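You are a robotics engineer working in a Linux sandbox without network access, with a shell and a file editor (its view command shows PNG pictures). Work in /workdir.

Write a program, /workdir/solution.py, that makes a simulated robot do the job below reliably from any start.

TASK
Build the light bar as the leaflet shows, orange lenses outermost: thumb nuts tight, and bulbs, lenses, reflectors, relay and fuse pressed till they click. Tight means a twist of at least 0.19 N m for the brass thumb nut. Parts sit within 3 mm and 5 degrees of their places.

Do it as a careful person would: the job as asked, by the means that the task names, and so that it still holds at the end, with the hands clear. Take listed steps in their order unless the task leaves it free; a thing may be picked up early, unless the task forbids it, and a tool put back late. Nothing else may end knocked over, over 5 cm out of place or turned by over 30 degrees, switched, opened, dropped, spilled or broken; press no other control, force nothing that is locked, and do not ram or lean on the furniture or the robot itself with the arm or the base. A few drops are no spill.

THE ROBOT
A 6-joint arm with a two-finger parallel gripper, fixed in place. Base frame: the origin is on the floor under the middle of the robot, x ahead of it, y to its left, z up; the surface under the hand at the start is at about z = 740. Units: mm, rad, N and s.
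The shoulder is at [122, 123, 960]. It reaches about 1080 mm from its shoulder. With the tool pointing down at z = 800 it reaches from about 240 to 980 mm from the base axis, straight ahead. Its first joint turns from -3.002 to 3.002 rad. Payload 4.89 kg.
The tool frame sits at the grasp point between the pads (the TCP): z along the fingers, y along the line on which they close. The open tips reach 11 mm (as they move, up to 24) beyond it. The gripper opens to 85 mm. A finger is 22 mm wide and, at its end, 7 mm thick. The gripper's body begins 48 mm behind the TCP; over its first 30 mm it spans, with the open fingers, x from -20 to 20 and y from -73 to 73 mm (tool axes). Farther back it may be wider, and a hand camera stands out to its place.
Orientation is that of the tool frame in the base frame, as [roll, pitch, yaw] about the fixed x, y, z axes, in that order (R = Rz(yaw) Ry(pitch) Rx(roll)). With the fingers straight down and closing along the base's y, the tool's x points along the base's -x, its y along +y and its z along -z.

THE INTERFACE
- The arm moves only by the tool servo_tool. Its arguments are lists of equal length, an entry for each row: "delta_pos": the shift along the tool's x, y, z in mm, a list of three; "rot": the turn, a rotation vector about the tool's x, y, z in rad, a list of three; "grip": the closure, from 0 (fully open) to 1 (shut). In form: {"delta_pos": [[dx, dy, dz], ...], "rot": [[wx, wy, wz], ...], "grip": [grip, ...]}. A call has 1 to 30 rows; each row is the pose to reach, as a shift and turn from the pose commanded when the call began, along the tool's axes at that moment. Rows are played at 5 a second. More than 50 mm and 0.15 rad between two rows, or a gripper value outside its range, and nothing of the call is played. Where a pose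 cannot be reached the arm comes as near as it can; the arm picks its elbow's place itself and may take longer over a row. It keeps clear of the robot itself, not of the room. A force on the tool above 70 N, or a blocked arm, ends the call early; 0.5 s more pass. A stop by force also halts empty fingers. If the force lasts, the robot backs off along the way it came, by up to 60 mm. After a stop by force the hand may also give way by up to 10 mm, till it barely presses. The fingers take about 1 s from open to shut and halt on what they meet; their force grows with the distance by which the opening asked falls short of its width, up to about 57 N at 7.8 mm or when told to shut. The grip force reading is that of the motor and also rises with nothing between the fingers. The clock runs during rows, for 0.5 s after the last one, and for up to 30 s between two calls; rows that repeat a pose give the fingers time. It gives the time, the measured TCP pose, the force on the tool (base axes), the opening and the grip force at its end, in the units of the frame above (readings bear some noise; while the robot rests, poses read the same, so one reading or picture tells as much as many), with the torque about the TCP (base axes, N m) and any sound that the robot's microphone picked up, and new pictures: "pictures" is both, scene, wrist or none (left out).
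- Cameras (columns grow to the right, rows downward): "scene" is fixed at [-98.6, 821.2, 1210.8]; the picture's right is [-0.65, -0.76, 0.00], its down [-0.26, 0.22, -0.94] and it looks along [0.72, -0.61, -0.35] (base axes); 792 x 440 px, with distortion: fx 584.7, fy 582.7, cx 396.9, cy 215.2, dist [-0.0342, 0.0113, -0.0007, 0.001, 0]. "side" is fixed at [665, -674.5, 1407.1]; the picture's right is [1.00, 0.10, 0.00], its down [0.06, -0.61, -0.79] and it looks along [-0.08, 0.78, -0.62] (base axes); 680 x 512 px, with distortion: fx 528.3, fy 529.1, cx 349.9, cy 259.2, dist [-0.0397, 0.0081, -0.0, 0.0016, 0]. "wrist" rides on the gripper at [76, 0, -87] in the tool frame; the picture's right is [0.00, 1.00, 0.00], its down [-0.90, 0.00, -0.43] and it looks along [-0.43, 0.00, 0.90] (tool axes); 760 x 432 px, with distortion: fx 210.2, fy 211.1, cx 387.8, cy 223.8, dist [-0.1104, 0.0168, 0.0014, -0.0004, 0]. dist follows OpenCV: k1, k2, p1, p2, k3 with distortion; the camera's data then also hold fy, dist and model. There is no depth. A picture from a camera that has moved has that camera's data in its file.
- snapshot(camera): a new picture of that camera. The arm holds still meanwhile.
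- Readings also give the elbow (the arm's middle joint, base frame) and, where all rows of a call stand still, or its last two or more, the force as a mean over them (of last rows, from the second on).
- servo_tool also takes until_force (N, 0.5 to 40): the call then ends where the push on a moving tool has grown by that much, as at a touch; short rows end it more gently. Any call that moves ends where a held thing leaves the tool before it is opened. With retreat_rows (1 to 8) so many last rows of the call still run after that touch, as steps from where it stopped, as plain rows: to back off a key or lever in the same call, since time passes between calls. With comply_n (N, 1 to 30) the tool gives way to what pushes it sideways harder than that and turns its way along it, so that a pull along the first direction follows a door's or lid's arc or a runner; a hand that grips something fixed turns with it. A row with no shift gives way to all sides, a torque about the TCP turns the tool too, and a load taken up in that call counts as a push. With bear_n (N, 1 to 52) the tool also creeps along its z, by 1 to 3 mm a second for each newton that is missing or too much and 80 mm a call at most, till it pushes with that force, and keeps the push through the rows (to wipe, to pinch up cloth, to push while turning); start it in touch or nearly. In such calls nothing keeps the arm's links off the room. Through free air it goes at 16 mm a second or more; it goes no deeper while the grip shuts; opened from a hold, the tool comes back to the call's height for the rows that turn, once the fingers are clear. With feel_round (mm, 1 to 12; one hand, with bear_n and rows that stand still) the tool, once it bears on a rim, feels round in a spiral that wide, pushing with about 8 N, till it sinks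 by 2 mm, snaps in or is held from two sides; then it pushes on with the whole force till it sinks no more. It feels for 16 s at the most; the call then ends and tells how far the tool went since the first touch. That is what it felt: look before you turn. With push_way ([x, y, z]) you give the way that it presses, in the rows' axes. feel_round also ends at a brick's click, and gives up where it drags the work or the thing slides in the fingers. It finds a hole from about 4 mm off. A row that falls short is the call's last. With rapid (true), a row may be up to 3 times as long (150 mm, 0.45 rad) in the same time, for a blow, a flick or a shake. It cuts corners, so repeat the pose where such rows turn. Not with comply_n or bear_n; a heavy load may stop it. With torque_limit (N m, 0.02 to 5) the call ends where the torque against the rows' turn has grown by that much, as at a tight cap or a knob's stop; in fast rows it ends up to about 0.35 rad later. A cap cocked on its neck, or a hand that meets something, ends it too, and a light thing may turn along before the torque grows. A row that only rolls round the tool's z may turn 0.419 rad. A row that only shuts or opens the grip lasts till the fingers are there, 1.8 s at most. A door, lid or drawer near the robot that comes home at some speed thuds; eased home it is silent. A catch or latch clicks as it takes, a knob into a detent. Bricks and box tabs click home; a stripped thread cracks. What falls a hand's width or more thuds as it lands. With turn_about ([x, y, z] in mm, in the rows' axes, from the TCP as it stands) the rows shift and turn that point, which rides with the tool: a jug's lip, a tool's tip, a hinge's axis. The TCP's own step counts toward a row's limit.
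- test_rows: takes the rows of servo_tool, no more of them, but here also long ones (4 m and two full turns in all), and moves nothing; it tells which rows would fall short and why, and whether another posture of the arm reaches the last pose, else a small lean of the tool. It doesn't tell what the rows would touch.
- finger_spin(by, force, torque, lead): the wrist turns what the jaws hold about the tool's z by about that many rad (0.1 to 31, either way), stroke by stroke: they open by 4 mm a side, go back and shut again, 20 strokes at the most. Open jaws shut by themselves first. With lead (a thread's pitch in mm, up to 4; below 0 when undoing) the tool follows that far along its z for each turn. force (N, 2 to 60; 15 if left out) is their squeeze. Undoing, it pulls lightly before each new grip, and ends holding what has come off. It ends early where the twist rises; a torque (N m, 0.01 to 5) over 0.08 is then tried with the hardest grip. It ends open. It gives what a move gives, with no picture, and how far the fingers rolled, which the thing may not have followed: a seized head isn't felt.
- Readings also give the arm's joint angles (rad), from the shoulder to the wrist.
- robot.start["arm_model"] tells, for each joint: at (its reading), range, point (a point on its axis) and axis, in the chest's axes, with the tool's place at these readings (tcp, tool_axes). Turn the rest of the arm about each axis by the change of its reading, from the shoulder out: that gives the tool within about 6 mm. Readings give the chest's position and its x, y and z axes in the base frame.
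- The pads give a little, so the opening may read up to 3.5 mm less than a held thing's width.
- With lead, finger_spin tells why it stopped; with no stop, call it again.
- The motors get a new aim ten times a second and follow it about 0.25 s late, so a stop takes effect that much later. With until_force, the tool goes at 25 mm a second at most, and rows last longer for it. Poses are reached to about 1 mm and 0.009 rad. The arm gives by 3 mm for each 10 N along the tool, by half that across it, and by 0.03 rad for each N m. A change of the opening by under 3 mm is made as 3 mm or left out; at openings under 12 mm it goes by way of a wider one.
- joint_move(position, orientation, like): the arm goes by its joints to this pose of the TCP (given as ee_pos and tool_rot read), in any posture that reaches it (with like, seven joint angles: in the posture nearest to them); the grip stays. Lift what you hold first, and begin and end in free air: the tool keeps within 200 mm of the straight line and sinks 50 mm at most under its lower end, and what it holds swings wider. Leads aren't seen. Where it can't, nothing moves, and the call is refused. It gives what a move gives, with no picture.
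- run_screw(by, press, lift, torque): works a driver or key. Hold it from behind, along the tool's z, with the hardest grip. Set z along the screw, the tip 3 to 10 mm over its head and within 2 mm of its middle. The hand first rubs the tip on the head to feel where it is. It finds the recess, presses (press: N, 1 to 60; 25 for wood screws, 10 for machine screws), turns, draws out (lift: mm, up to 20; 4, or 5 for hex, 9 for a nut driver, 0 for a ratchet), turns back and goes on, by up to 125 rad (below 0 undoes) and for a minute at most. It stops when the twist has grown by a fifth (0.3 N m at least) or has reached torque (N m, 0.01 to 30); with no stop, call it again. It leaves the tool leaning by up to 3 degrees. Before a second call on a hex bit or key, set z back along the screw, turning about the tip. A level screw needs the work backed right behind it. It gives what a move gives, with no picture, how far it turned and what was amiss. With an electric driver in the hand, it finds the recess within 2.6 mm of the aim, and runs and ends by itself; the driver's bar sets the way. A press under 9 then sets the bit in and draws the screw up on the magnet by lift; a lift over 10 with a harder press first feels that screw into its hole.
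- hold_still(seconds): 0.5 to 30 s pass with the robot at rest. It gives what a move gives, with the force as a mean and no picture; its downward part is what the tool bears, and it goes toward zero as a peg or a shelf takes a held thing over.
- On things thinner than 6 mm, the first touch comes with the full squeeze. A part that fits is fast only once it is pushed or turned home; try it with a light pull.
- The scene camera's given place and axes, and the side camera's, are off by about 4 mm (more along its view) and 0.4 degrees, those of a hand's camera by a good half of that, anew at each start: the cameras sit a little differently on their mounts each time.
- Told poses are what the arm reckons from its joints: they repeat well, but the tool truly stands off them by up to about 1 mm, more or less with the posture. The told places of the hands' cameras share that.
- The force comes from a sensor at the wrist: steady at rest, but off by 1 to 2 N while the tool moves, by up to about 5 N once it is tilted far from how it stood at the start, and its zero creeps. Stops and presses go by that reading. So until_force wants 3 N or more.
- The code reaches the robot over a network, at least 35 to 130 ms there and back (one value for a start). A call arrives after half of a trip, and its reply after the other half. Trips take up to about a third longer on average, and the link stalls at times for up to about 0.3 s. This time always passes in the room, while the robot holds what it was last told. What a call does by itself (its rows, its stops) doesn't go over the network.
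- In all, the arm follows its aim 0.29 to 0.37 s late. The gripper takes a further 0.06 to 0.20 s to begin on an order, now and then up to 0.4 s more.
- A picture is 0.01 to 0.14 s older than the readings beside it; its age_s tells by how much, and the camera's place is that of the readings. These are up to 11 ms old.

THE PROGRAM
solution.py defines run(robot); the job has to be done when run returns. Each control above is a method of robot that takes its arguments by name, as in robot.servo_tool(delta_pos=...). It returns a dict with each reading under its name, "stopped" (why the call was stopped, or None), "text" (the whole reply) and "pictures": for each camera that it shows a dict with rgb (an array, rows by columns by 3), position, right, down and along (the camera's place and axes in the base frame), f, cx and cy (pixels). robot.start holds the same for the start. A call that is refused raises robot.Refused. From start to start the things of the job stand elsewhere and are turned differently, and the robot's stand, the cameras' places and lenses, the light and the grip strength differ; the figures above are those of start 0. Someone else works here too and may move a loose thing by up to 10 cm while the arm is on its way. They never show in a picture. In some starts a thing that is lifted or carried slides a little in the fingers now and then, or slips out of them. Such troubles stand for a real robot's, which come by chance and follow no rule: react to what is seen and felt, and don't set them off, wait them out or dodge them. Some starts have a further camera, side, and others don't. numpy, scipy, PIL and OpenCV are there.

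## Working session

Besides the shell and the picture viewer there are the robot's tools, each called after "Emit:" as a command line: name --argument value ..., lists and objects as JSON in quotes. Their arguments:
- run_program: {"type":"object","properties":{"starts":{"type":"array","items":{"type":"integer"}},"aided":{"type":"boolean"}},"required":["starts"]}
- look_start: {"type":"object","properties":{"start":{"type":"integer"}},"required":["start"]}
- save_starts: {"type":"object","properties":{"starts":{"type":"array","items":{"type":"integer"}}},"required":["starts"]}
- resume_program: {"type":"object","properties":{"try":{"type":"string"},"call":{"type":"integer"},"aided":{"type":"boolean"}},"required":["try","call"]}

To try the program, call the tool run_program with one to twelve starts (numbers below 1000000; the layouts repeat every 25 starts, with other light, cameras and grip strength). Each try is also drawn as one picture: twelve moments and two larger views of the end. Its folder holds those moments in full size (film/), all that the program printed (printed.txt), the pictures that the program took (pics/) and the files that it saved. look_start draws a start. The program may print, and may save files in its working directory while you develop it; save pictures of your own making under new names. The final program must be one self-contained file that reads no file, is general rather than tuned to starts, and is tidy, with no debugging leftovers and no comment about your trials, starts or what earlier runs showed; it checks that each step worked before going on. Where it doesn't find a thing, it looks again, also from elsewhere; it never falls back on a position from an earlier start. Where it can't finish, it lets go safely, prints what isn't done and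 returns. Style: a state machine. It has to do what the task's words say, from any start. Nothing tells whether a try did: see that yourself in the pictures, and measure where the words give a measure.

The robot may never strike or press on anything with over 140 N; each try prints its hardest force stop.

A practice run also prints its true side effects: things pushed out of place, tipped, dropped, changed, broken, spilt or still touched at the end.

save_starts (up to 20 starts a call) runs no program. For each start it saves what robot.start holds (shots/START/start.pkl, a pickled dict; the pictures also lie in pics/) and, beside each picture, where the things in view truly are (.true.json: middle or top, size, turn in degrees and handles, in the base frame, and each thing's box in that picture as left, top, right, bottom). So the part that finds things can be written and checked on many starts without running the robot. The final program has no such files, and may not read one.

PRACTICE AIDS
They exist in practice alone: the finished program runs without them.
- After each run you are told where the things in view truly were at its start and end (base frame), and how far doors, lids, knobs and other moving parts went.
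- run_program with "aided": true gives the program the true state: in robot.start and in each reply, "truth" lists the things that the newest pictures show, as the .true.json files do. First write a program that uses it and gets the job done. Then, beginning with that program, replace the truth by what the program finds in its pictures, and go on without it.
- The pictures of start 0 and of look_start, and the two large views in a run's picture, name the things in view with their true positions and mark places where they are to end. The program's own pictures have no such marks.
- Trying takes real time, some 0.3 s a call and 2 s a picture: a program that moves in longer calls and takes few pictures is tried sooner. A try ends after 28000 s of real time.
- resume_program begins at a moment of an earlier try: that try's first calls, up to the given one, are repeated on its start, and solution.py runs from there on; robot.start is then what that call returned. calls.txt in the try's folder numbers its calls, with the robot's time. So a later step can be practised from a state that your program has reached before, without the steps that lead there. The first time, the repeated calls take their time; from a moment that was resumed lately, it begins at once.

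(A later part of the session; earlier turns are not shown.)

View /workdir/runs/008_start0/film.png

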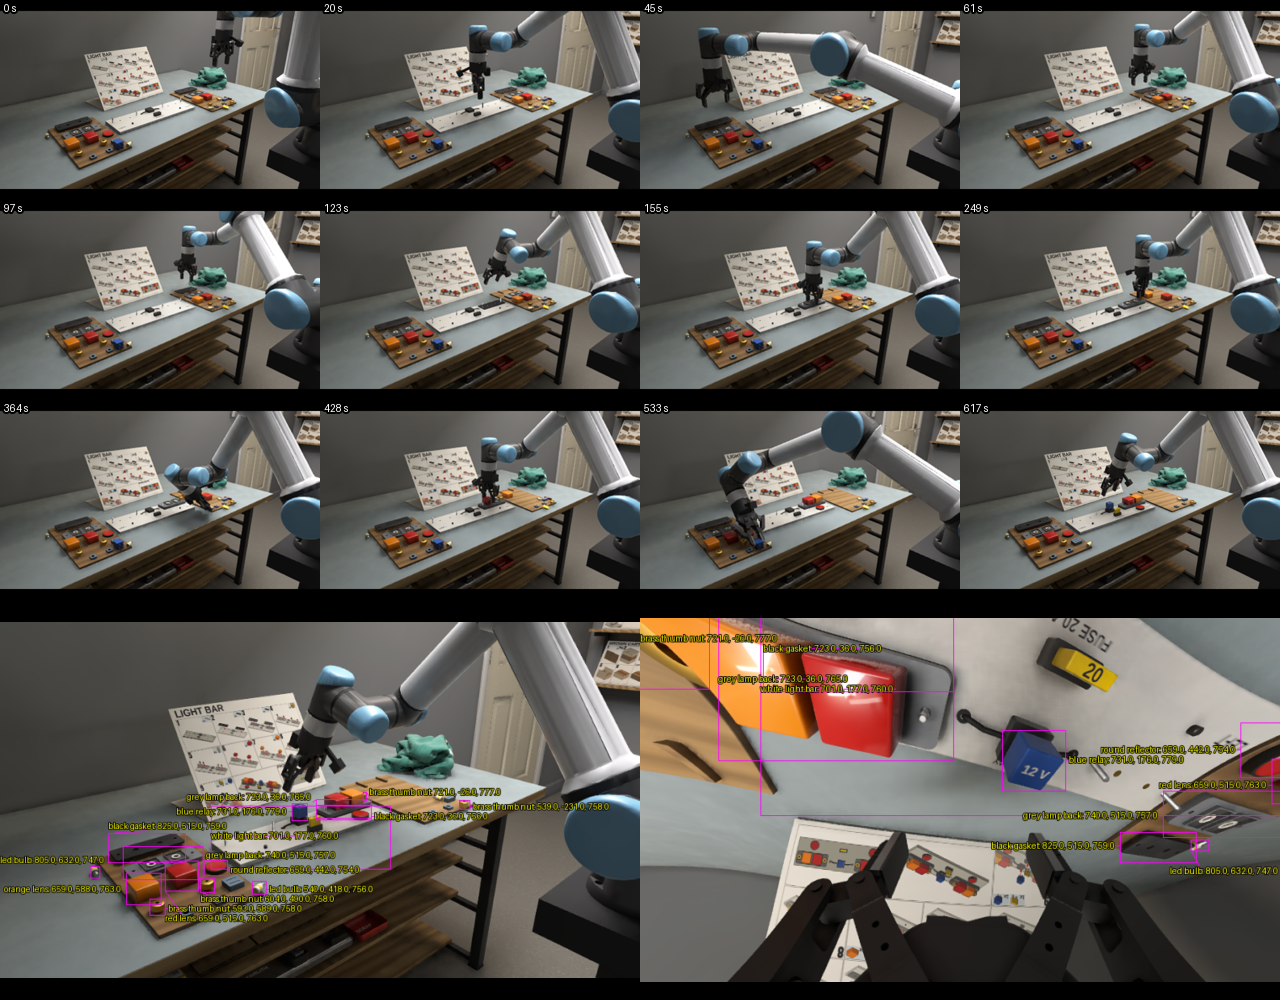

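```bash
cd /workdir && wc -l src/*.py && cat src/00_head.py src/10_kin.py src/20_view.py
```

```text
   99 src/00_head.py
   58 src/10_kin.py
  111 src/20_view.py
  154 src/30_solids.py
   55 src/35_models.py
  140 src/40_fit.py
   64 src/45_sweep.py
  193 src/50_find.py
   78 src/55_job.py
   99 src/60_scene.py
  234 src/65_plan.py
   98 src/70_arm.py
  267 src/80_build.py
 1650 total
"""Builds the light bar of the leaflet.

Things are found by fitting simple solid models to the pictures of the hand camera. A planner picks grips that
reach a part and its place without touching anything else, and turns parts over where no single grip does.
A state machine takes the parts in the leaflet's order and checks each step by sight, touch and sound.
Units are mm, rad and N; a pose is a 4 x 4 matrix in the base frame.
"""
import itertools
import re
from dataclasses import dataclass, field
from enum import Enum, auto
from functools import cached_property

import cv2
import numpy as np
from scipy import ndimage
from scipy.spatial import cKDTree
from scipy.spatial.transform import Rotation

TABLE_Z = 740.0
X, Y, Z = np.eye(3)
DEG = np.pi / 180


# ---------------------------------------------------------------- geometry

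def dot(a, b):
    return np.einsum("...i,...i->...", a, b)


def unit(v):
    return v / np.maximum(norm(v), 1e-12)[..., None]


def norm(v):
    return np.sqrt(dot(v, v))


def wrap(angle):
    return (angle + np.pi) % (2 * np.pi) - np.pi


def frame(rotation=None, origin=(0, 0, 0)):
    pose = np.eye(4)
    if rotation is not None:
        pose[:3, :3] = rotation
    pose[:3, 3] = origin
    return pose


def shift(*offset):
    return frame(None, np.ravel(offset))


def turn(axis, angle=1.0):
    return frame(cv2.Rodrigues(np.asarray(axis, float) * angle)[0])


def rotvec(pose):
    return Rotation.from_matrix(pose[:3, :3]).as_rotvec()


def inverse(pose):
    return frame(pose[:3, :3].T, -pose[:3, :3].T @ pose[:3, 3])


def apply(pose, points):
    return np.asarray(points) @ pose[:3, :3].T + pose[:3, 3]


def nudged(pose, step):
    """The pose shifted by step[:3] and turned about its own origin by step[3:], both in base axes."""
    return frame(turn(step[3:])[:3, :3] @ pose[:3, :3], pose[:3, 3] + step[:3])


def about(point, pose):
    """The same motion, but turning about the given point."""
    return shift(point) @ pose @ shift(-point)


def swing(start, end):
    """The shortest turn that takes one direction to another."""
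    axis = np.cross(start, end)
    if norm(axis) < 1e-6:
        axis = np.cross(start, X if abs(start[0]) < 0.9 else Y)
    return turn(unit(axis), angle_between(start, end))


def heading(v):
    return np.arctan2(v[1], v[0])


def angle_between(a, b):
    return np.arccos(np.clip(unit(a) @ unit(b), -1, 1))


DOWN = turn(Y, np.pi)


# ---------------------------------------------------------------- the arm's kinematics

class Kinematics:
    """Elbow-up solutions of the arm. A posture is (base, shoulder, elbow, wrist pitch, wrist yaw, roll)."""

    def __init__(self, start):
        model = start["arm_model"]
        point, axis = np.array(model["point"]), np.array(model["axis"])

        def link(a, b):
            return norm(np.cross(point[b] - point[a], unit(axis[1])))

        self.origin = np.array(start["chest position"]) + point[0]
        self.upper, self.fore = link(1, 3), link(3, 4)
        self.offset = (point[5] - point[0]) @ unit(axis[1])
        self.wrist = abs((point[6] - point[5]) @ unit(axis[5]))
        self.hand = (model["tcp"] - point[5]) @ unit(axis[6])
        self.low, self.high = np.delete(np.array(model["range"]), 2, axis=0).T + [[0.14], [-0.14]]
        self.low[2] = 0.3
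        self.low[4], self.high[4] = 0.35, np.pi - 0.35

    def solve(self, pose):
        """The posture that reaches the pose with room to spare, or None."""
        along = pose[:3, 2]
        centre = pose[:3, 3] - self.hand * along - self.origin
        span = np.hypot(*centre[:2])
        if span < 2 * self.offset:
            return None
        base = heading(centre) - np.arcsin(self.offset / span)
        out = np.array([np.cos(base), np.sin(base), 0])
        yaw = np.arccos(np.clip(along[1] * out[0] - along[0] * out[1], -1, 1))
        dip = np.arctan2(-along @ out, -along[2])
        spur = np.cos(dip) * out - np.sin(dip) * Z
        r, h = centre @ out - self.wrist * np.cos(dip), centre[2] + self.wrist * np.sin(dip)
        bend = (r * r + h * h - self.upper ** 2 - self.fore ** 2) / (2 * self.upper * self.fore)
        if abs(bend) > 1:
            return None
        elbow = np.arccos(bend)
        shoulder = np.arctan2(r, h) - np.arctan2(self.fore * np.sin(elbow), self.upper + self.fore * bend)
        roll = np.arctan2(pose[:3, 1] @ spur, -pose[:3, 0] @ spur)
        posture = np.array([base, shoulder, elbow, shoulder + elbow - dip, yaw, roll])
        return posture if np.all((posture > self.low) & (posture < self.high)) else None

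    def chain(self, posture):
        """The tool's pose and the middles of the elbow and the three wrist joints."""
        base, shoulder, elbow, pitch, yaw, roll = posture
        out, side = np.array([np.cos(base), np.sin(base), 0]), np.array([-np.sin(base), np.cos(base), 0])
        dip = shoulder + elbow - pitch
        spur, drop = np.cos(dip) * out - np.sin(dip) * Z, -np.sin(dip) * out - np.cos(dip) * Z
        joints = self.origin + np.cumsum([
            self.upper * (np.sin(shoulder) * out + np.cos(shoulder) * Z),
            self.fore * (np.sin(shoulder + elbow) * out + np.cos(shoulder + elbow) * Z),
            self.offset * side, self.wrist * spur], axis=0)
        along, across = np.sin(yaw) * drop + np.cos(yaw) * side, np.sin(yaw) * side - np.cos(yaw) * drop
        axes = [np.sin(roll) * across - np.cos(roll) * spur, np.cos(roll) * across + np.sin(roll) * spur, along]
        return frame(np.column_stack(axes), joints[3] + self.hand * along), joints


# ---------------------------------------------------------------- pictures

PAINTS = {  # ranges of hue, saturation and value
    "red": [(-12, 14, 0.3, 1, 0.14, 2)],
    "orange": [(17, 32, 0.57, 1, 0.22, 2), (15, 24, 0.3, 1, 0.4, 2), (17, 44, 0.5, 1, 0.9, 2)],
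    "brass": [(34, 72, 0.2, 1, 0.18, 2), (31, 34, 0.65, 1, 0.18, 2)],
    "yellow": [(44, 72, 0.27, 1, 0.18, 2)],
    "green": [(130, 175, 0.22, 1, 0.1, 2)],
    "blue": [(205, 245, 0.36, 1, 0.12, 2)],
    "wood": [(21, 36, 0.16, 0.6, 0.15, 2)],
    "white": [(-30, 330, 0, 0.06, 0.35, 2), (0, 90, 0, 0.2, 0.35, 2)],
    "grey": [(-30, 330, 0, 0.12, 0.24, 2), (190, 240, 0, 0.36, 0.15, 2)],
    "steel": [(-30, 330, 0, 0.22, 0.15, 2)],
    "black": [(-30, 330, 0, 0.25, 0, 0.33), (-30, 330, 0, 1, 0, 0.15)]}
BITS = {name: 1 << k for k, name in enumerate([*PAINTS, "any", "taken"])}


def finger_tip(opening):
    """How far the finger tips stand beyond the TCP: they swing forward on their links as they shut."""
    return np.sqrt(57.5 ** 2 - (opening / 2 - 5.5) ** 2) - 33.0


class Mount:
    """The hand camera's pose in the tool frame and the colour that it gives to white, till they are calibrated."""

    STATED = frame(np.column_stack([Y, unit(np.array([-0.9, 0, -0.43])), unit(np.array([-0.43, 0, 0.9]))]),
                   (76, 0, -87))

    def __init__(self):
        self.pose, self.white = self.STATED, np.array([1.04, 1.0, 0.96])


class View:
    """One picture of the hand camera, with the tool's pose and the fingers' opening at that moment."""

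    def __init__(self, picture, position, opening, mount):
        axes = np.column_stack([picture["right"], picture["down"], picture["along"]])
        self.tool = frame(Rotation.from_matrix(axes @ Mount.STATED[:3, :3].T).as_matrix(), position)
        self.opening, self.mount = opening, mount
        self.focal = np.array([picture["f"], picture.get("fy", picture["f"])])
        self.middle = np.array([picture["cx"], picture["cy"]]) - 0.5
        self.dist = np.array(picture.get("dist", np.zeros(5)), float)
        self.rgb = cv2.GaussianBlur(np.asarray(picture["rgb"], np.float32), (0, 0), 0.6)

    @property
    def camera(self):
        return self.tool @ self.mount.pose

    @property
    def eye(self):
        return self.camera[:3, 3]

    @cached_property
    def paints(self):
        """The BITS of the paints that each pixel may show; glare may show any."""
        hue, saturation, value = cv2.split(cv2.cvtColor(self.rgb / np.float32(255 * self.mount.white), cv2.COLOR_RGB2HSV))
        hsv = cv2.merge([(hue + 30) % 360 - 30, saturation, value])
        bits = (self.rgb.min(-1) > 205) * np.uint16(BITS["any"])
        for name, shades in PAINTS.items():
            for ranges in shades:
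                bits |= (cv2.inRange(hsv, ranges[::2], ranges[1::2]) > 0) * np.uint16(BITS[name])
        return bits

    def ray(self, pixel):
        seen = ((np.array(pixel) - self.middle) / self.focal).reshape(1, 1, 2)
        straight = cv2.undistortPointsIter(seen, np.eye(3), self.dist, None, None, (cv2.TERM_CRITERIA_COUNT, 20, 0))
        return self.camera[:3, :3] @ unit(np.append(straight, 1))

    def project(self, points):
        local = apply(inverse(self.camera), points)
        depth = np.maximum(local[..., 2], 1 + 0.15 * (np.abs(local[..., 0]) + np.abs(local[..., 1])))
        x, y = local[..., 0] / depth, local[..., 1] / depth
        k1, k2, p1, p2, k3 = self.dist
        r2 = x * x + y * y
        radial = 1 + r2 * (k1 + r2 * (k2 + r2 * k3))
        bent = [x * radial + 2 * p1 * x * y + p2 * (r2 + 2 * x * x),
                y * radial + p1 * (r2 + 2 * y * y) + 2 * p2 * x * y]
        return np.stack(bent, axis=-1) * self.focal + self.middle

    def shows(self, points):
        """Which points lie in the usable part of the picture and aren't hidden by the gripper."""
        local = apply(inverse(self.camera), points)
        pixel = self.project(points)
        inside = (local[..., 2] > 0.55 * norm(local[..., :2])) & np.all(
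            (pixel > 5) & (pixel < np.array(self.rgb.shape[1::-1]) - 6), axis=-1)
        eye = self.mount.pose[:3, 3]
        ray = apply(inverse(self.tool), points) - eye
        half, tip = self.opening / 2, finger_tip(self.opening)
        for plane in (-12, -4, 4, 12):
            share = (plane - eye[0]) / np.minimum(ray[..., 0], -1e-6)
            out, back = np.abs(eye[1] + share * ray[..., 1]) - half, tip - eye[2] - share * ray[..., 2]
            finger = (back > -2) & (out > -2) & (out < 11 + 3 * np.maximum(back - 22, 0))
            inside &= ~((share < 1) & (finger | (back > 52)))
        return inside

    def sample(self, pixels, layer=None):
        grid = pixels.reshape(len(pixels), -1, 2).astype(np.float32)
        layer = self.rgb if layer is None else layer
        values = cv2.remap(layer, grid, None, cv2.INTER_LINEAR, borderMode=cv2.BORDER_REPLICATE)
        return values.reshape(pixels.shape[:-1] + layer.shape[2:])

    def lookup(self, points, layer):
        pixels = np.clip(self.project(points) + 0.5, 0, np.array(layer.shape[1::-1]) - 1).astype(int)
        return layer[pixels[..., 1], pixels[..., 0]]


def nearest(views, point, count=4):
    """The views that show a point from the shortest distance."""
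    return sorted((view for view in views if view.shows(point)), key=lambda view: norm(view.eye - point))[:count]
```

```bash
cd /workdir && cat runs/008_start0/log.txt | sed -e "s/joints allow a turn about the tool's z of: \[[^]]*\]//" | cut -c1-260 | tail -n +251
```

```text
   #139 t467 servo2  [721.0, 11.2, 828.0] F[0.0, -0.9, -0.8] Mz0.01 w85.2 g0.1  
   #140 t470 servo14P  [814.9, 79.5, 844.2] F[-0.5, -0.3, 0.8] Mz0.01 w85.2 g0.0  
   #141 t472 servo5P  [815.3, -58.6, 844.4] F[-0.2, 0.0, 0.6] Mz0.02 w85.2 g0.0  
   like orange lens 1.09 d[-0.16  0.25  1.16] r[-1.21  0.13  0.06]
   off [-0.24 -0.71  1.18] [-0.02  0.    1.  ] done True
INSPECT right reflector @141 real818
   #142 t474 servo7P  [710.9, -270.5, 871.6] F[-0.5, 0.0, 0.9] Mz0.02 w85.2 g0.0  
   #143 t476 servo4P  [620.4, -294.6, 838.5] F[0.0, -0.1, 0.6] Mz0.03 w85.2 g0.0  
   #144 t477 servo4P  [650.5, -383.3, 870.8] F[-0.4, -0.1, 0.8] Mz0.03 w85.2 g0.1  
   part [ 598.89 -283.54  752.04] z[-0.04 -0.25  0.97] 1.12 move 3.4 final=True lean 14,0 w43.8 open60 tip[0.   0.   1.01]
PICK right reflector @144 real827
   #145 t482 servo7P  [598.0, -288.3, 838.8] F[0.6, -0.2, 0.0] Mz0.02 w59.3 g0.1  
   like reflector 1.07 d[-0.28  0.19  0.01] r[-0. -0. -0.]
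   #146 t486 servo14 {'until_force': 5.0} [597.6, -287.6, 769.7] F[0.5, -0.9, 0.3] Mz0.05 w59.3 g0.0  
   #147 t486 servo1  [597.6, -287.6, 769.7] F[0.5, -0.9, 0.3] Mz0.04 w59.3 g0.0  
   #148 t488 servo2  [597.6, -287.7, 769.9] F[0.9, -0.7, 0.4] Mz0.05 w43.7 g54.4  mean force: [0.79, -0.82, 0.28]|
ALIGN right reflector @148 real837
   #149 t489 servo3 {'until_force': 35} [598.1, -288.0, 784.3] F[0.9, 0.3, -1.0] Mz0.02 w43.7 g53.8  
   #150 t491 servo3  [598.0, -287.9, 839.0] F[0.9, -0.3, -0.1] Mz0.02 w43.7 g54.0  
   #151 t493 servo10P  [662.3, 37.7, 836.0] F[0.2, -1.2, -0.5] Mz0.01 w43.7 g53.8  
   like reflector 0.83 d[ 0.03 -0.24 -0.22] r[0.19 0.59 0.  ]
   like bar 1.16 d[-0.41 -0.02  0.02] r[ 0.   -0.   -0.09]
   #152 t496 servo11P {'until_force': 5.0} [660.0, 37.3, 785.8] F[0.4, -0.3, 0.1] Mz0.02 w43.7 g53.5  
   like reflector 0.92 d[-0.12 -0.1  -0.31] r[ 0.42  1.59 -0.01]
   like bar 0.87 d[-0.36  0.06  0.02] r[ 0.   -0.   -0.27]
   #153 t497 servo1  [659.7, 38.8, 784.7] F[0.1, 0.3, -0.4] Mz0.03 w43.7 g54.0  
INSERT right reflector @153 real851
   height 7.4
   #154 t499 servo5 {'until_force': 4} [660.1, 37.9, 782.7] F[0.3, -1.7, -0.3] Mz0.02 w43.7 g53.9 stopped in row 4: the force on the tool changed by as much as was asked; the commanded pose now lies on the row's line, as far along as the tool got |stopped in r
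   height 5.4
   #155 t505 servo5 {'bear_n': 8, 'feel_round': 3} [659.8, 37.2, 779.8] F[0.6, 0.4, 1.0] Mz0.02 w43.7 g54.0 stopped in row 5: it sank and bears again, or is held from two sides; the commanded pose is now the measured one mean force: [-0.7, -1.61, 7.54]||the to
   #156 t508 servo10 {'bear_n': 45} [660.1, 37.7, 776.7] F[-7.9, 4.7, 44.7] Mz-0.09 w43.7 g53.7  mean force: [-6.88, 3.45, 36.13]||heard: snap
   #157 t509 servo1  [660.1, 37.7, 776.7] F[-0.1, 0.8, 17.6] Mz-0.04 w43.7 g52.9  
   #158 t511 servo2  [660.1, 37.8, 776.7] F[0.6, -0.8, 0.3] Mz0.03 w52.3 g0.3  mean force: [0.55, -0.48, 0.57]|
   seat [660.7   37.81 753.79]
CHECK right reflector @158 real901
   #159 t512 servo3  [658.0, 36.6, 829.7] F[0.1, -0.3, -0.3] Mz0.0 w85.2 g0.0  
   #160 t514 servo5P  [749.6, 107.4, 838.6] F[0.0, 0.6, 0.4] Mz-0.02 w85.2 g0.0  
   #161 t515 servo4P  [756.3, -20.3, 838.4] F[-0.3, 0.8, 0.3] Mz-0.03 w85.2 g0.0  
   like reflector 1.12 d[ 0.64 -0.21  0.61] r[1.13 2.44 1.3 ]
   off [-0.12 -0.59  0.64] [0.02 0.04 1.  ] done True
INSPECT relay @161 real905
   #162 t519 servo16P  [572.8, 569.3, 839.4] F[0.8, 0.0, 0.2] Mz0.04 w85.2 g0.1  
   #163 t521 servo4P  [563.7, 472.4, 838.6] F[1.0, 0.5, 0.8] Mz0.03 w85.2 g0.1  
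   #164 t522 servo4P  [659.3, 473.1, 837.7] F[0.2, 0.0, 0.2] Mz0.01 w85.2 g0.1  
   part [547.16 457.98 762.12] z[ 1.  0. -0.] 0.82 move 3.3 final=True lean 45,-44 w27.4 open43 tip[-1.25  0.   21.06]
PICK relay @164 real914
   #165 t527 servo12P  [567.5, 458.5, 837.3] F[1.5, -2.0, -1.8] Mz-0.18 w43.9 g0.1  
   like relay 0.82 d[-0.02 -0.44 -0.01] r[ 0.  0. -0.]
   #166 t530 servo12 {'until_force': 5.0} [566.9, 457.3, 780.0] F[1.2, -1.8, -1.3] Mz-0.16 w43.9 g0.1  
   #167 t531 servo1  [566.0, 458.1, 780.3] F[1.1, -2.0, -1.3] Mz-0.19 w43.9 g0.0  
   #168 t533 servo2  [566.0, 458.1, 780.2] F[1.0, -2.2, -1.4] Mz-0.2 w28.1 g56.4  mean force: [1.07, -2.21, -1.44]|
ALIGN relay @168 real923
   #169 t534 servo3 {'until_force': 35} [566.1, 457.8, 794.0] F[0.9, -1.5, -2.2] Mz-0.15 w28.1 g56.6  
   #170 t535 servo3  [566.1, 458.1, 843.8] F[1.5, -2.0, -2.5] Mz-0.18 w28.1 g56.9  
   #171 t540 servo19P  [731.3, 193.0, 849.2] F[-0.9, -0.5, -0.6] Mz0.13 w28.1 g56.6  
   like relay 1.00 d[ 0.22  0.04 -0.47] r[-0.96  0.01 -0.01]
   like bar 1.43 d[0.06 0.05 0.  ] r[ 0.    0.   -0.13]
   #172 t542 servo9P {'until_force': 5.0} [732.8, 193.9, 808.2] F[-1.0, -0.6, -0.1] Mz0.15 w28.1 g56.8  
   like relay 0.62 d[ 0.17  0.13 -0.22] r[ 0.58 -0.03 -0.02]
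   like bar 1.08 d[ 0.06 -0.3   0.07] r[ 0.    0.   -0.22]
   #173 t544 servo1  [732.3, 193.3, 807.3] F[-0.5, -0.7, -0.6] Mz0.1 w28.1 g56.7  
INSERT relay @173 real944
   height 14.0
   #174 t545 servo8 {'until_force': 4} [731.6, 193.2, 803.8] F[-1.0, -0.5, 1.5] Mz0.08 w28.1 g56.5 stopped in row 4: the force on the tool changed by as much as was asked; the commanded pose now lies on the row's line, as far along as the tool got |stopped in 
   height 10.5
   #175 t562 servo5 {'bear_n': 8, 'feel_round': 3} [730.2, 191.9, 800.5] F[-1.9, 11.5, 6.5] Mz-0.2 w28.1 g56.8  mean force: [-0.92, -0.14, 7.36]||the tool went since the first touch: [-1.5, -1.1, -1.6]
   #176 t565 servo10 {'bear_n': 45} [730.7, 192.7, 797.2] F[-8.4, 10.4, 42.8] Mz-0.49 w28.1 g56.7  mean force: [-7.92, 10.27, 37.28]|
   #177 t566 servo1  [730.7, 192.7, 797.2] F[-1.0, 1.2, 21.4] Mz-0.4 w28.1 g56.5  
   #178 t568 servo2  [730.9, 192.4, 797.9] F[-1.3, -0.8, 0.4] Mz0.18 w36.5 g0.1  mean force: [-1.03, -0.7, 0.49]|
   seat [731.5  175.33 755.16]
CHECK relay @178 real1030
   #179 t569 servo2  [730.2, 190.8, 827.1] F[-1.3, -0.9, 0.1] Mz0.16 w85.2 g0.0  
   #180 t574 servo19P  [804.1, 261.0, 838.6] F[-0.1, 0.2, 0.8] Mz0.0 w85.2 g0.2  
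   #181 t575 servo4P  [837.8, 135.7, 838.4] F[-0.1, 1.1, 0.9] Mz-0.05 w85.2 g0.0  
   like relay 0.68 d[-0.08 -1.23  3.18] r[-1.87 -1.1   0.19]
   off [2.24 0.39 3.26] [-0.03 -0.02  1.  ] done True
INSPECT fuse @181 real1037
   #182 t578 servo10P  [639.4, -137.3, 839.5] F[0.2, 0.1, 0.6] Mz0.0 w85.2 g0.0  
   #183 t580 servo4P  [554.1, -175.3, 838.0] F[0.3, 0.4, 1.2] Mz-0.01 w85.2 g0.1  
   #184 t581 servo4P  [597.9, -257.9, 838.2] F[-0.7, 0.6, 1.2] Mz0.01 w85.2 g0.0  
   part [ 532.51 -167.18  750.7 ] z[-0.49  0.86 -0.16] 1.25 move 5.7 final=True lean 48,-52 w28.8 open38 tip[-0.    4.85 18.96]
PICK fuse @184 real1045
   #185 t588 servo22P  [517.1, -152.2, 840.1] F[-0.4, -0.7, 1.7] Mz0.12 w37.7 g0.1  
   like fuse 1.36 d[-0.36 -0.44 -0.  ] r[-0.  0.  0.]
   #186 t592 servo14 {'until_force': 5.0} [517.4, -153.0, 770.5] F[-0.2, 0.7, 1.8] Mz0.01 w37.7 g0.1  
   #187 t593 servo1  [516.1, -153.0, 770.8] F[-1.0, 0.5, 1.6] Mz0.08 w37.7 g0.1  
   #188 t594 servo2  [516.2, -153.1, 770.8] F[-0.8, 0.5, 1.7] Mz0.06 w29.3 g57.0  mean force: [-0.8, 0.44, 1.6]|
ALIGN fuse @188 real1056
   #189 t596 servo3 {'until_force': 35} [516.0, -152.9, 785.0] F[-0.9, 0.6, 1.2] Mz0.04 w29.3 g56.7  
   #190 t597 servo3  [516.1, -153.0, 841.9] F[-0.8, 0.6, 1.5] Mz0.04 w29.3 g56.8  
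   #191 t602 servo19P  [647.1, 178.1, 845.8] F[0.4, -0.1, 2.1] Mz0.03 w29.3 g56.6  
   like fuse 0.98 d[ 0.05  0.11 -0.37] r[-0.09 -0.49 -0.  ]
   like bar 0.95 d[-0.2  -0.23  0.02] r[-0.   -0.    0.02]
   #192 t604 servo9P {'until_force': 5.0} [647.2, 177.6, 805.5] F[0.3, 1.0, 3.1] Mz-0.07 w29.3 g56.6  
   like fuse 1.19 d[0.08 0.01 0.15] r[-0.09  0.18  0.  ]
   like bar 0.73 d[-0.24  0.02 -0.02] r[ 0.  -0.   0.1]
   #193 t605 servo1  [647.6, 178.4, 804.5] F[0.6, 0.7, 2.8] Mz-0.05 w29.3 g56.7  
INSERT fuse @193 real1077
   height 15.8
   #194 t607 servo9 {'until_force': 4} [647.3, 178.7, 797.0] F[0.8, 1.1, -0.1] Mz-0.1 w29.3 g56.2 stopped in row 7: the force on the tool changed by as much as was asked; the commanded pose now lies on the row's line, as far along as the tool got |stopped in r
   height 8.2
   #195 t610 servo10 {'bear_n': 45} [646.7, 178.2, 787.8] F[-2.2, -0.2, 44.5] Mz-0.15 w29.3 g56.4  mean force: [-2.14, 0.24, 31.57]||heard: snap
   #196 t611 servo1  [646.8, 178.2, 788.0] F[6.4, 1.9, 27.2] Mz-0.18 w29.3 g57.0  
   #197 t612 servo2  [646.8, 178.2, 788.1] F[0.1, 1.6, 2.8] Mz-0.15 w37.7 g0.0  mean force: [0.07, 1.49, 2.85]|
   seat [671.22 177.32 754.76]
CHECK fuse @197 real1104
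   #198 t614 servo4  [646.5, 178.5, 836.2] F[0.5, 0.5, 2.0] Mz-0.04 w85.2 g0.1  
   #199 t616 servo6P  [742.7, 264.2, 839.2] F[0.0, -0.4, 0.9] Mz0.03 w85.2 g0.0  
   #200 t617 servo4P  [777.2, 142.0, 837.9] F[-0.2, 0.8, 1.6] Mz-0.04 w85.2 g0.1  
   like fuse 1.22 d[-0.36  0.54  0.93] r[0.71 0.04 0.64]
   off [-0.7  -0.64  0.9 ] [0.01 0.   1.  ] done True
FINISH  @200 real1109
```

```bash
cd /workdir && cat src/30_solids.py src/35_models.py src/40_fit.py src/45_sweep.py
```

```text
# ---------------------------------------------------------------- solid models

class Solid:
    """A convex body: a rectangle (half sizes `core`) grown by the radius r at each height z of its profile.

    `paint` names the colour of the bottom, of each band of the profile and of the top. A `boxy` solid has
    sharp upright edges, `soft` lists the rings of the profile that show only in outline, and a solid with a
    single ring is a flat mark.
    """

    def __init__(self, profile, paint, core=(0, 0), at=(0, 0), boxy=False, soft=(), facing=1):
        self.profile, self.soft, self.boxy, self.flat = np.array(profile, float), soft, boxy, len(profile) == 1
        self.paint = [paint] * (len(profile) + 1) if isinstance(paint, str) else paint
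        quarter = [45] if boxy else np.linspace(0, 90, 4) if any(core) else np.arange(0, 90, 15)
        angles = (np.arange(4)[:, None] * 90 + quarter).ravel() * DEG
        corners = np.repeat([[1, 1], [-1, 1], [-1, -1], [1, -1]], len(quarter), axis=0) * np.array(core) + at
        outward = np.column_stack([np.cos(angles), np.sin(angles)]) * (np.sqrt(2) if boxy else 1)
        self.rings = np.array([np.insert(corners + r * outward, 2, z, axis=1) for z, r in self.profile])
        self.chords = np.roll(self.rings, -1, axis=1) - self.rings
        walls = unit(np.cross(self.chords[:-1], np.diff(self.rings, axis=0)))
        cap = np.tile(Z * facing, (1, len(angles), 1))
        self.normals = np.concatenate([cap if self.flat else -cap, walls, cap])
        self.planes = np.vstack([walls.reshape(-1, 3), -Z, Z])
        self.limits = np.append((walls * self.rings[:-1]).sum(-1), [-self.profile[0, 0], self.profile[-1, 0]])
        self.middle = self.rings[[0, -1]].mean((0, 1))
        self.radius = norm(self.rings - self.middle).max()

    def edges(self, step):
        """Rows of point, direction, both faces' normals, length and whether it shows off the outline too."""
        def rows(start, chord, first, second, sharp):
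            count = max(1, round(norm(chord) / step))
            return [[*(start + chord * (k + 0.5) / count), *unit(chord), *first, *second, norm(chord) / count, sharp]
                    for k in range(count)]

        found = []
        for j, i in np.ndindex(self.rings.shape[:2]):
            point, above = self.rings[j, i], self.normals[j + 1]
            found += rows(point, self.chords[j, i], self.normals[j, i], above[i], j not in self.soft)
            if j + 1 < len(self.rings):
                found += rows(point, self.rings[j + 1, i] - point, above[i - 1], above[i], self.boxy)
        return np.array(found)

    def faces(self, step):
        """Evenly spread points of the surface, with their normals and the names of their colours."""
        def spread(length):
            count = max(1, round(length / step))
            return (np.arange(count) + 0.5) / count

        found = []
        for j in range(len(self.rings) - 1):
            run = np.append(0, np.cumsum(norm(self.chords[j])))
            for along in spread(run[-1]) * run[-1]:
                i = np.searchsorted(run, along) - 1
                low, high = self.rings[j:j + 2, i] + self.chords[j:j + 2, i] * (along - run[i]) / (run[i + 1] - run[i])
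                found += [(low + (high - low) * k, self.normals[j + 1, i], self.paint[j + 1])
                          for k in spread(norm(high - low))]
        for j in (-1,) if self.flat else (0, -1):
            low, size = self.rings[j].min(0), np.ptp(self.rings[j], axis=0)
            grid = low + size * [(u, v, 0) for u in spread(size[0]) for v in spread(size[1])]
            found += [(point, self.normals[j, 0], self.paint[j]) for point in grid[self.within(grid, j) > 0.5]]
        return [np.array(column) for column in zip(*found)] or [np.zeros((0, 3)), np.zeros((0, 3)), np.zeros(0, str)]

    def within(self, points, ring):
        inward = unit(np.cross(Z, self.chords[ring]))
        return (points @ inward.T - (self.rings[ring] * inward).sum(1)).min(1)

    def covers(self, points):
        if self.flat:
            return (np.abs(points[:, 2] - self.profile[0, 0]) < 0.2) & (self.within(points, 0) > -0.5)
        return (points @ self.planes.T - self.limits).max(1) < 0.1

    def span(self, origins, ways, inset=0.0):
        """Where the lines origin + t * way enter and leave the solid; they miss it if they leave first."""
        room, rate = self.limits - inset - origins @ self.planes.T, ways @ self.planes.T
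        crossing = room / np.where(np.abs(rate) < 1e-9, 1e-9, rate)
        return (np.where(rate <= -1e-9, crossing, -np.inf).max(-1), np.where(rate > -1e-9, crossing, np.inf).min(-1))


def box(size, heights, paint, at=(0, 0), corner=0):
    """A block; `corner` is the radius of its upright edges."""
    radius = corner or 0.3
    return Solid([(z, radius) for z in heights], paint, np.array(size) / 2 - radius, at, boxy=not corner)


def drum(diameter, heights, paint, at=(0, 0), facing=1):
    return Solid([(z, diameter / 2) for z in heights], paint, at=at, facing=facing)


class Model:
    """A rigid thing made of solids, sampled along its edges and over its faces.
    `clearness` is the share of its edges that a fair picture shows."""

    def __init__(self, solids, step, clearness=0.5):
        self.clearness = clearness
        self.solids = [solid for solid in solids if not solid.flat]
        edges = np.vstack([solid.edges(step) for solid in solids])
        self.points, self.ways, self.sides = edges[:, :3], edges[:, 3:6], edges[:, 6:12].reshape(-1, 2, 3)
        self.lengths, self.sharp = edges[:, 12], edges[:, 13] > 0
        faces = []
        for solid in solids:
            columns = solid.faces(1.5 * step)
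            hidden = np.zeros(len(columns[0]), bool)
            for other in solids:
                if other is not solid and not solid.flat:
                    hidden |= other.covers(columns[0])
            faces.append([column[~hidden] for column in columns])
        self.skin, self.normals, paints = (np.concatenate(column) for column in zip(*faces))
        self.paints, self.patch = np.array([BITS[name] for name in paints]), (1.5 * step) ** 2
        self.corners = np.vstack([solid.rings.reshape(-1, 3) for solid in self.solids])
        self.cloud = np.vstack([self.skin, self.points[self.sharp], self.corners])
        self.middle = (self.corners.min(0) + self.corners.max(0)) / 2
        self.radius = norm(self.corners - self.middle).max()

    def hides(self, points, eye):
        """Which of the points can't be seen from the eye (all in the model's frame)."""
        hidden, ways = np.zeros(len(points), bool), unit(eye - points)
        for solid in self.solids:
            offset = solid.middle - points
            near = np.flatnonzero((offset ** 2).sum(1) - (offset * ways).sum(1) ** 2 < solid.radius ** 2)
            if len(near):
                enter, leave = solid.span(points[near], ways[near], 0.12)
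                hidden[near] |= leave > np.maximum(enter, 0)
        return hidden

    def outline(self, eye):
        """The edge samples that face the eye as an outline, a crease or a change of colour."""
        front = np.einsum("nsk,nk->ns", self.sides, eye - self.points) > 0
        return np.flatnonzero((front[:, 0] ^ front[:, 1]) | (self.sharp & front.all(1)))


@dataclass(eq=False)
class Thing:
    model: Model
    pose: np.ndarray
    likeness: float = 0.0

    @property
    def middle(self):
        return apply(self.pose, self.model.middle)

    @property
    def cloud(self):
        return apply(self.pose, self.model.cloud)

    def hides(self, points, eye):
        back = inverse(self.pose)
        return self.model.hides(apply(back, points), apply(back, eye))

    def spans(self, points, margin=0):
        """Which points lie over or under the thing's own ground plan."""
        offset = np.abs(apply(inverse(self.pose), points) - self.model.middle)
        return np.all((offset < np.ptp(self.model.corners, axis=0) / 2 + margin)[..., :2], axis=-1)


# ---------------------------------------------------------------- the kit

BAR_TOP, BOARD_TOP = 14.0, 8.5
LAMPS = [(-140, 26), (140, 26)]
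HOLES, BAYS = (-62, 62), (-26, 26)
STUDS = [(x + dx, y) for x, y in LAMPS for dx in HOLES]
PEGS = [(-140, -36), (140, -36)]
RELAY_SOCKET, FUSE_SOCKET = (0, 30), (0, -30)

BAR = Model([Solid([(3, 2.6), (11, 2.8), (13, 2), (BAR_TOP, 0.1)], "white", (217, 62), boxy=True, soft=(0, 1, 3)),
             box((34, 34), (BAR_TOP, 26.5), "black", RELAY_SOCKET, 3),
             box((36, 16), (BAR_TOP, 27.5), "black", FUSE_SOCKET, 3),
             *[drum(5, (BAR_TOP, 40), "steel", at) for at in STUDS],
             *[drum(8, (BAR_TOP, 19), "black", at) for at in PEGS],
             *[drum(8, [BAR_TOP], "brass", (x + dx, y)) for x, y in LAMPS for dx in BAYS]], 3)


def board(holder, height):
    return Model([box((199.6, 323.6), (0, BOARD_TOP), "wood"),
                  box(holder, (BOARD_TOP, height), "grey", (68, -106.5), 2),
                  *[box((8, 50), (BOARD_TOP, 16.5), "any", (x, 134)) for x in (-45, 45)],
                  *[box((19.6, 19.6), (BOARD_TOP, 16.6), "grey", (x, -140.5), 2) for x in (-43, 19)],
                  *[drum(11.8, [16.6], "any", (x, -140.5)) for x in (-43, 19)]], 3)


BOARDS = [board((31.8, 31.8), 20.6), board((33.7, 15.7), 21.6)]
LEAFLET = Model([box((420, 297), (-1, 0), "white", (0, 148.5))], 6)
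LEAFLET_STANCE = turn(X, 60 * DEG)
GASKET = Model([box((148, 56), (0, 4), "black", corner=7),
                *[drum(7.4, [4], "any", (x, 0)) for x in HOLES],
                *[drum(12.5, [4], "any", (x, 0)) for x in BAYS]], 2.5)
BACK = Model([box((148, 56), (0, 9.8), "grey", corner=7),
              *[box((1.4, 41.5), (9.8, 14.6), "grey", (x + dx, 0)) for x in BAYS for dx in (-18.1, 18.1)],
              *[box((34.8, 1.4), (9.8, 14.6), "grey", (x, y)) for x in BAYS for y in (-20, 20)],
              *[box((34.8, 38.6), [9.8], "steel", (x, 0)) for x in BAYS],
              *[drum(18, (9.8, 13.2), "steel", (x, 0)) for x in BAYS],
              *[drum(11, [13.2], "any", (x, 0)) for x in BAYS],
              *[drum(7, [9.8], "any", (x, 0)) for x in HOLES]], 2.5)
NUT = Model([drum(16, (0, 4), "brass"),
             Solid([(4, 8), (6, 11.8), (17.6, 11.8), (18, 3.3)], ["brass"] * 4 + ["any"]),
             drum(8.2, [0], "any", facing=-1)], 1.5)
BULB = Model([Solid([(0, 4), (1, 4.8), (10, 4.8)], "steel", soft=(0,)),
              Solid([(10, 6.3), (13, 6.9), (17, 6.9), (23.2, 6.9), (26.6, 6.9), (27.6, 6.3)],
                    ["steel", "steel", "white", "yellow", "white", "white", "white"], soft=(1, 4, 5)),
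              drum(9.5, [27.6], "yellow")], 1.3, 0.27)
RED_LENS, ORANGE_LENS = (Model([Solid([(0, 2.7), (26, 2.7), (27.7, 1.7), (28.6, 0.3)], paint, (19.2, 21.3), soft=(1, 3)),
                                Solid([(0, 0.3)], paint, (19.2, 21.2), boxy=True, facing=-1)], 2, 0.45)
                         for paint in ("red", "orange"))
REFLECTOR = Model([Solid([(0, 21.9), (7.8, 21.9), (9.7, 19.8)], ["black", "black", "any", "red"])], 2)
RELAY = Model([box((27.4, 27.4), (11.2, 36.9), "blue"),
               *[box((6.2, 0.8), (0, 11.2), "steel", (x, y)) for x in (-7, 7) for y in (-7, 7)]], 1.5)
FUSE = Model([box((28.8, 8.4), (12.6, 33), "yellow"),
              *[box((8, 0.8), (0, 12.6), "steel", (x, 0)) for x in (-8.4, 8.4)]], 1.5)


# ---------------------------------------------------------------- fitting models to pictures

def visible(points, view, things):
    shown = view.shows(points)
    for thing in things:
        if shown.any():
            shown[shown] = ~thing.hides(points[shown], view.eye)
    return shown


class Tracing:
    """The edges of a thing that one view shows, and the picture's edges that lie nearest to them."""

    def __init__(self, thing, view, others):
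        index = thing.model.outline(apply(inverse(thing.pose), view.eye))
        self.index = index[visible(apply(thing.pose, thing.model.points[index]), view, [thing, *others])]
        self.model, self.view = thing.model, view

    def match(self, pose, reach):
        """Searches `reach` pixels to both sides of each edge sample. Sets, for each of them: its place, the
        picture's shift for a shift in space, the offset found, its weight, and how well the edge is borne out."""
        self.points = apply(pose, self.model.points[self.index])
        pixel, *moved = self.view.project(self.points + np.vstack([np.zeros(3), np.eye(3) / 4])[:, None])
        jacobian = np.stack(moved - pixel, axis=-1) * 4
        along = np.einsum("nik,nk->ni", jacobian, self.model.ways[self.index] @ pose[:3, :3].T)
        self.length = norm(along) * self.model.lengths[self.index]
        along = unit(along)
        across = along[:, ::-1] * [1, -1]
        self.slope = np.einsum("ni,nik->nk", across, jacobian)
        steps = np.arange(-reach - 1, reach + 1.1, 0.5)
        strip = self.view.sample(pixel[:, None, None] + across[:, None, None] * steps[:, None]
                                 + along[:, None, None] * np.array([-0.75, 0.75])[:, None, None])
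        profile = strip[:, 0] + strip[:, 1]
        rise = norm(profile[:, 2:] - profile[:, :-2]) ** 2 / 4
        skew = norm(strip[:, 1, 1:-1] - strip[:, 0, 1:-1]) ** 2 / 2.25
        contrast = np.maximum(rise - 2 * skew, 0) / (rise + (2.5 + 0.01 * norm(profile[:, 1:-1])) ** 2)
        linear = norm(profile[:, 2:] ** 2 - profile[:, :-2] ** 2) ** 2
        left, peak, right = linear[:, :-2], linear[:, 1:-1], linear[:, 2:]
        offset = steps[2:-2] + 0.25 * (right - left) / np.maximum(2 * peak - left - right, 1e-6)
        strength = contrast[:, 1:-1] * ((peak >= left) & (peak > right))
        best = np.arange(len(pixel)), (strength * np.exp(-(offset / reach) ** 2)).argmax(1)
        self.offset = np.clip(offset[best], -reach, reach)
        self.support = strength[best] * np.exp(-(self.offset / 1.0) ** 2)
        self.weight = strength[best] * self.length / (1 + (3 * self.offset / reach) ** 2)
        gap = pixel[cKDTree(pixel).query(pixel, min(7, len(pixel)))[1]] - pixel[:, None]
        beside, ahead = np.abs(dot(gap, across[:, None])), np.abs(dot(gap, along[:, None]))
        self.weight[((beside > 0.4 + 0.5 * ahead) & (beside < 3)).any(1)] *= 0.25
        return self

    def rows(self, pivot):
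        return np.hstack([self.slope, np.cross(self.points - pivot, self.slope)])


def trace(thing, views, others):
    tracings = [Tracing(thing, view, others) for view in views]
    return [tracing for tracing in tracings if len(tracing.index) > 5]


def solve_step(rows, offsets, weights, stiffness, drift):
    """A least-squares step that also pulls back the drift from the first guess, as stiffly as given."""
    weighted = rows.T * weights
    return np.linalg.solve(weighted @ rows + stiffness, weighted @ offsets - stiffness @ drift)


def leeway(*sigmas, axes=np.eye(3)):
    """The stiffness that lets a fit shift and turn about this much along and about the given axes."""
    both = np.kron(np.eye(2), axes)
    return both @ np.diag(np.array(sigmas, float) ** -2) @ both.T


FREE = leeway(5, 5, 5, 0.3, 0.3, 0.3)
LEVEL = leeway(5, 5, 1, 1e-4, 1e-4, 0.3)
SLIDING = leeway(5, 5, 0.01, 1e-5, 1e-5, 0.3)


def fit(thing, views, others=(), stiffness=FREE, reaches=(4, 3, 2, 2), rounds=2):
    """Moves the thing till its edges lie on those of the pictures.
    Returns the length in pixels of the edges that do, and that of all its edges in view."""
    drift, tracings = np.zeros(6), []
    for reach in reaches:
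        tracings = trace(thing, views, others)
        for _ in range(rounds if tracings else 0):
            pivot = thing.middle
            rows = np.vstack([tracing.match(thing.pose, reach).rows(pivot) for tracing in tracings])
            step = solve_step(rows, np.concatenate([t.offset for t in tracings]),
                              np.concatenate([t.weight for t in tracings]), stiffness, drift)
            thing.pose = shift(step[:3]) @ about(pivot, turn(step[3:])) @ thing.pose
            drift += step
    return sum(t.support @ t.length for t in tracings), sum(t.length.sum() for t in tracings) + 10


def skin_seen(thing, view, others=()):
    """The places of the thing's skin that the view shows, and their paints."""
    points, normals = apply(thing.pose, thing.model.skin), thing.model.normals @ thing.pose[:3, :3].T
    shown = (dot(normals, unit(view.eye - points)) > 0.35) & (thing.model.paints != BITS["any"])
    shown[shown] = visible(points[shown] + 0.3 * normals[shown], view, [thing, *others])
    return points[shown], thing.model.paints[shown]


def paint_share(thing, views, others=()):
    """The share of the thing's skin that has the right colour in the pictures."""
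    right, total = 0, 3
    for view in views:
        points, paints = skin_seen(thing, view, others)
        right += np.count_nonzero(view.lookup(points, view.paints) & (paints | BITS["any"]))
        total += len(points)
    return right / total


def likeness(thing, views, others=(), stiffness=FREE, reaches=(4, 3, 2, 2)):
    """Fits the thing and tells, from 0 to about 1, how well its edges and colours agree with the pictures."""
    borne, length = fit(thing, views, others, stiffness, reaches)
    return borne / length * paint_share(thing, views, others) / thing.model.clearness


def calibrate(mount, thing, views):
    """Finds how the camera sits on the hand from views of one thing with the hand turned and leaning."""
    stiffness = np.diag(np.array([10, 10, 3, 1e-4, 1e-4, 0.1, 3, 3, 3, 0.01, 0.01, 0.01]) ** -2.0)
    drift = np.zeros(12)
    for reach in (10, 8, 6, 4, 3, 2, 2, 2):
        tracings = [tracing.match(thing.pose, reach) for tracing in trace(thing, views, ())]
        rows = np.vstack([np.hstack([t.rows(thing.pose[:3, 3]),
                                     -t.rows(t.view.eye) @ np.kron(np.eye(2), t.view.tool[:3, :3])])
                          for t in tracings])
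        step = solve_step(rows, np.concatenate([t.offset for t in tracings]),
                          np.concatenate([t.weight for t in tracings]), stiffness, drift)
        thing.pose, mount.pose = nudged(thing.pose, step[:6]), nudged(mount.pose, step[6:])
        drift += step


def balance(mount, thing, views):
    """Takes the camera's white from a thing that is mostly white."""
    colours = np.vstack([view.lookup(skin_seen(thing, view)[0], view.rgb) for view in views])
    colours = colours[(colours.max(1) < 248) & (colours.min(1) > 100)]
    if len(colours) > 300:
        mount.white = np.median(colours / colours.mean(1, keepdims=True), axis=0)
    for view in views:
        vars(view).pop("paints", None)


# ---------------------------------------------------------------- finding large flat things

def plan_view(views, points, paint, known):
    """What the views show at a level grid of points: the edges, as the cosine and sine of twice their
    normal's angle, and whether the paint is there. Nearer views count more; known things are left out."""
    total, weights = np.zeros(points.shape), np.full(points.shape[:2], 1e-3)
    for view in views:
        shown = ndimage.binary_erosion(view.shows(points), iterations=2, border_value=1)
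        picture = np.log(view.sample(view.project(points)) + 20)
        dx, dy = (cv2.Sobel(picture, -1, *order) for order in ((0, 1), (1, 0)))
        xx, xy, yy = (dx * dx).sum(-1), (dx * dy).sum(-1), (dy * dy).sum(-1)
        layers = [(xx - yy) / (xx + yy + 0.2), 2 * xy / (xx + yy + 0.2), view.lookup(points, view.paints) & paint > 0]
        weight = shown * (300 / norm(points - view.eye)) ** 6
        total += np.stack(layers, axis=-1) * weight[..., None]
        weights += weight
    for thing in known:
        total[thing.spans(points, 4)] = 0
    return cv2.GaussianBlur(np.float32(total / weights[..., None]), (0, 0), 0.7)


def stencil(model, stance, level, cell, paint):
    """What plan_view would show of the model's edges at that level and of its paint, about the origin."""
    half = int(norm(apply(stance, model.corners)[:, :2]).max() / cell) + 2
    points, ways = apply(stance, model.points), model.ways @ stance[:3, :3].T
    shown = (np.abs(points[:, 2] - level) < 2) & (np.abs(ways[:, 2]) < 0.01)
    angles, shares = 2 * heading(ways[shown].T), model.lengths[shown] / model.lengths[shown].sum()
    skin = apply(stance, model.skin[(model.paints == paint) & (model.normals @ stance[2, :3] > 0.3)])
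    layers = np.zeros((2 * half + 1, 2 * half + 1, 3), np.float32)
    for k, (places, values) in enumerate([(points[shown], -np.cos(angles) * shares),
                                          (points[shown], -np.sin(angles) * shares), (skin, 0.3 / len(skin))]):
        np.add.at(layers[..., k], tuple(np.round(places[:, :2] / cell).astype(int).T + half), values)
    return layers


def sweep(model, stance, level, views, zone, known, cell, count):
    """The likeliest poses of a model anywhere within a zone's points and turned any way about the upright.
    `stance` lifts it to its height, and `level` is the height of the edges to go by."""
    paint = np.bincount(model.paints).argmax()
    low, high = zone[:, :2].min(0) - model.radius, zone[:, :2].max(0) + model.radius
    grid = np.mgrid[low[0]:high[0]:cell, low[1]:high[1]:cell].transpose(1, 2, 0)
    plan = plan_view(views, np.insert(grid, 2, level, axis=-1), paint, known)
    best, yaws = np.zeros(grid.shape[:2]), np.zeros(grid.shape[:2])
    for yaw in np.arange(0, 2 * np.pi, 2.5 * cell / model.radius):
        shape = stencil(model, turn(Z, yaw) @ stance, level, cell, paint)
        score = np.pad(cv2.matchTemplate(plan, shape, cv2.TM_CCORR), len(shape) // 2)
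        yaws[score > best] = yaw
        best = np.maximum(best, score)
    peaks = np.argwhere((best == ndimage.maximum_filter(best, 9)) & (best > 0.25))
    peaks = sorted(map(tuple, peaks), key=lambda peak: -best[peak])[:count]
    return [shift(*grid[peak], 0) @ turn(Z, yaws[peak]) @ stance for peak in peaks]


def locate(models, stance, level, views, zone, known, cell, count=3):
    """The best match for any of some models of like outline, either way round; None where nothing looks like it."""
    found = []
    for pose in sweep(models[0], stance, level, views, zone, known, cell, count):
        near = sorted(views, key=lambda view: norm(view.eye - pose[:3, 3]))[:6]
        for model, yaw in itertools.product(models, (0, np.pi)):
            thing = Thing(model, about(pose[:3, 3], turn(Z, yaw)) @ pose)
            thing.likeness = likeness(thing, near, (), FREE if model in (GASKET, BACK) else SLIDING, (7, 5, 3, 2))
            found.append(thing)
    return max(found, key=lambda thing: thing.likeness, default=None)
```

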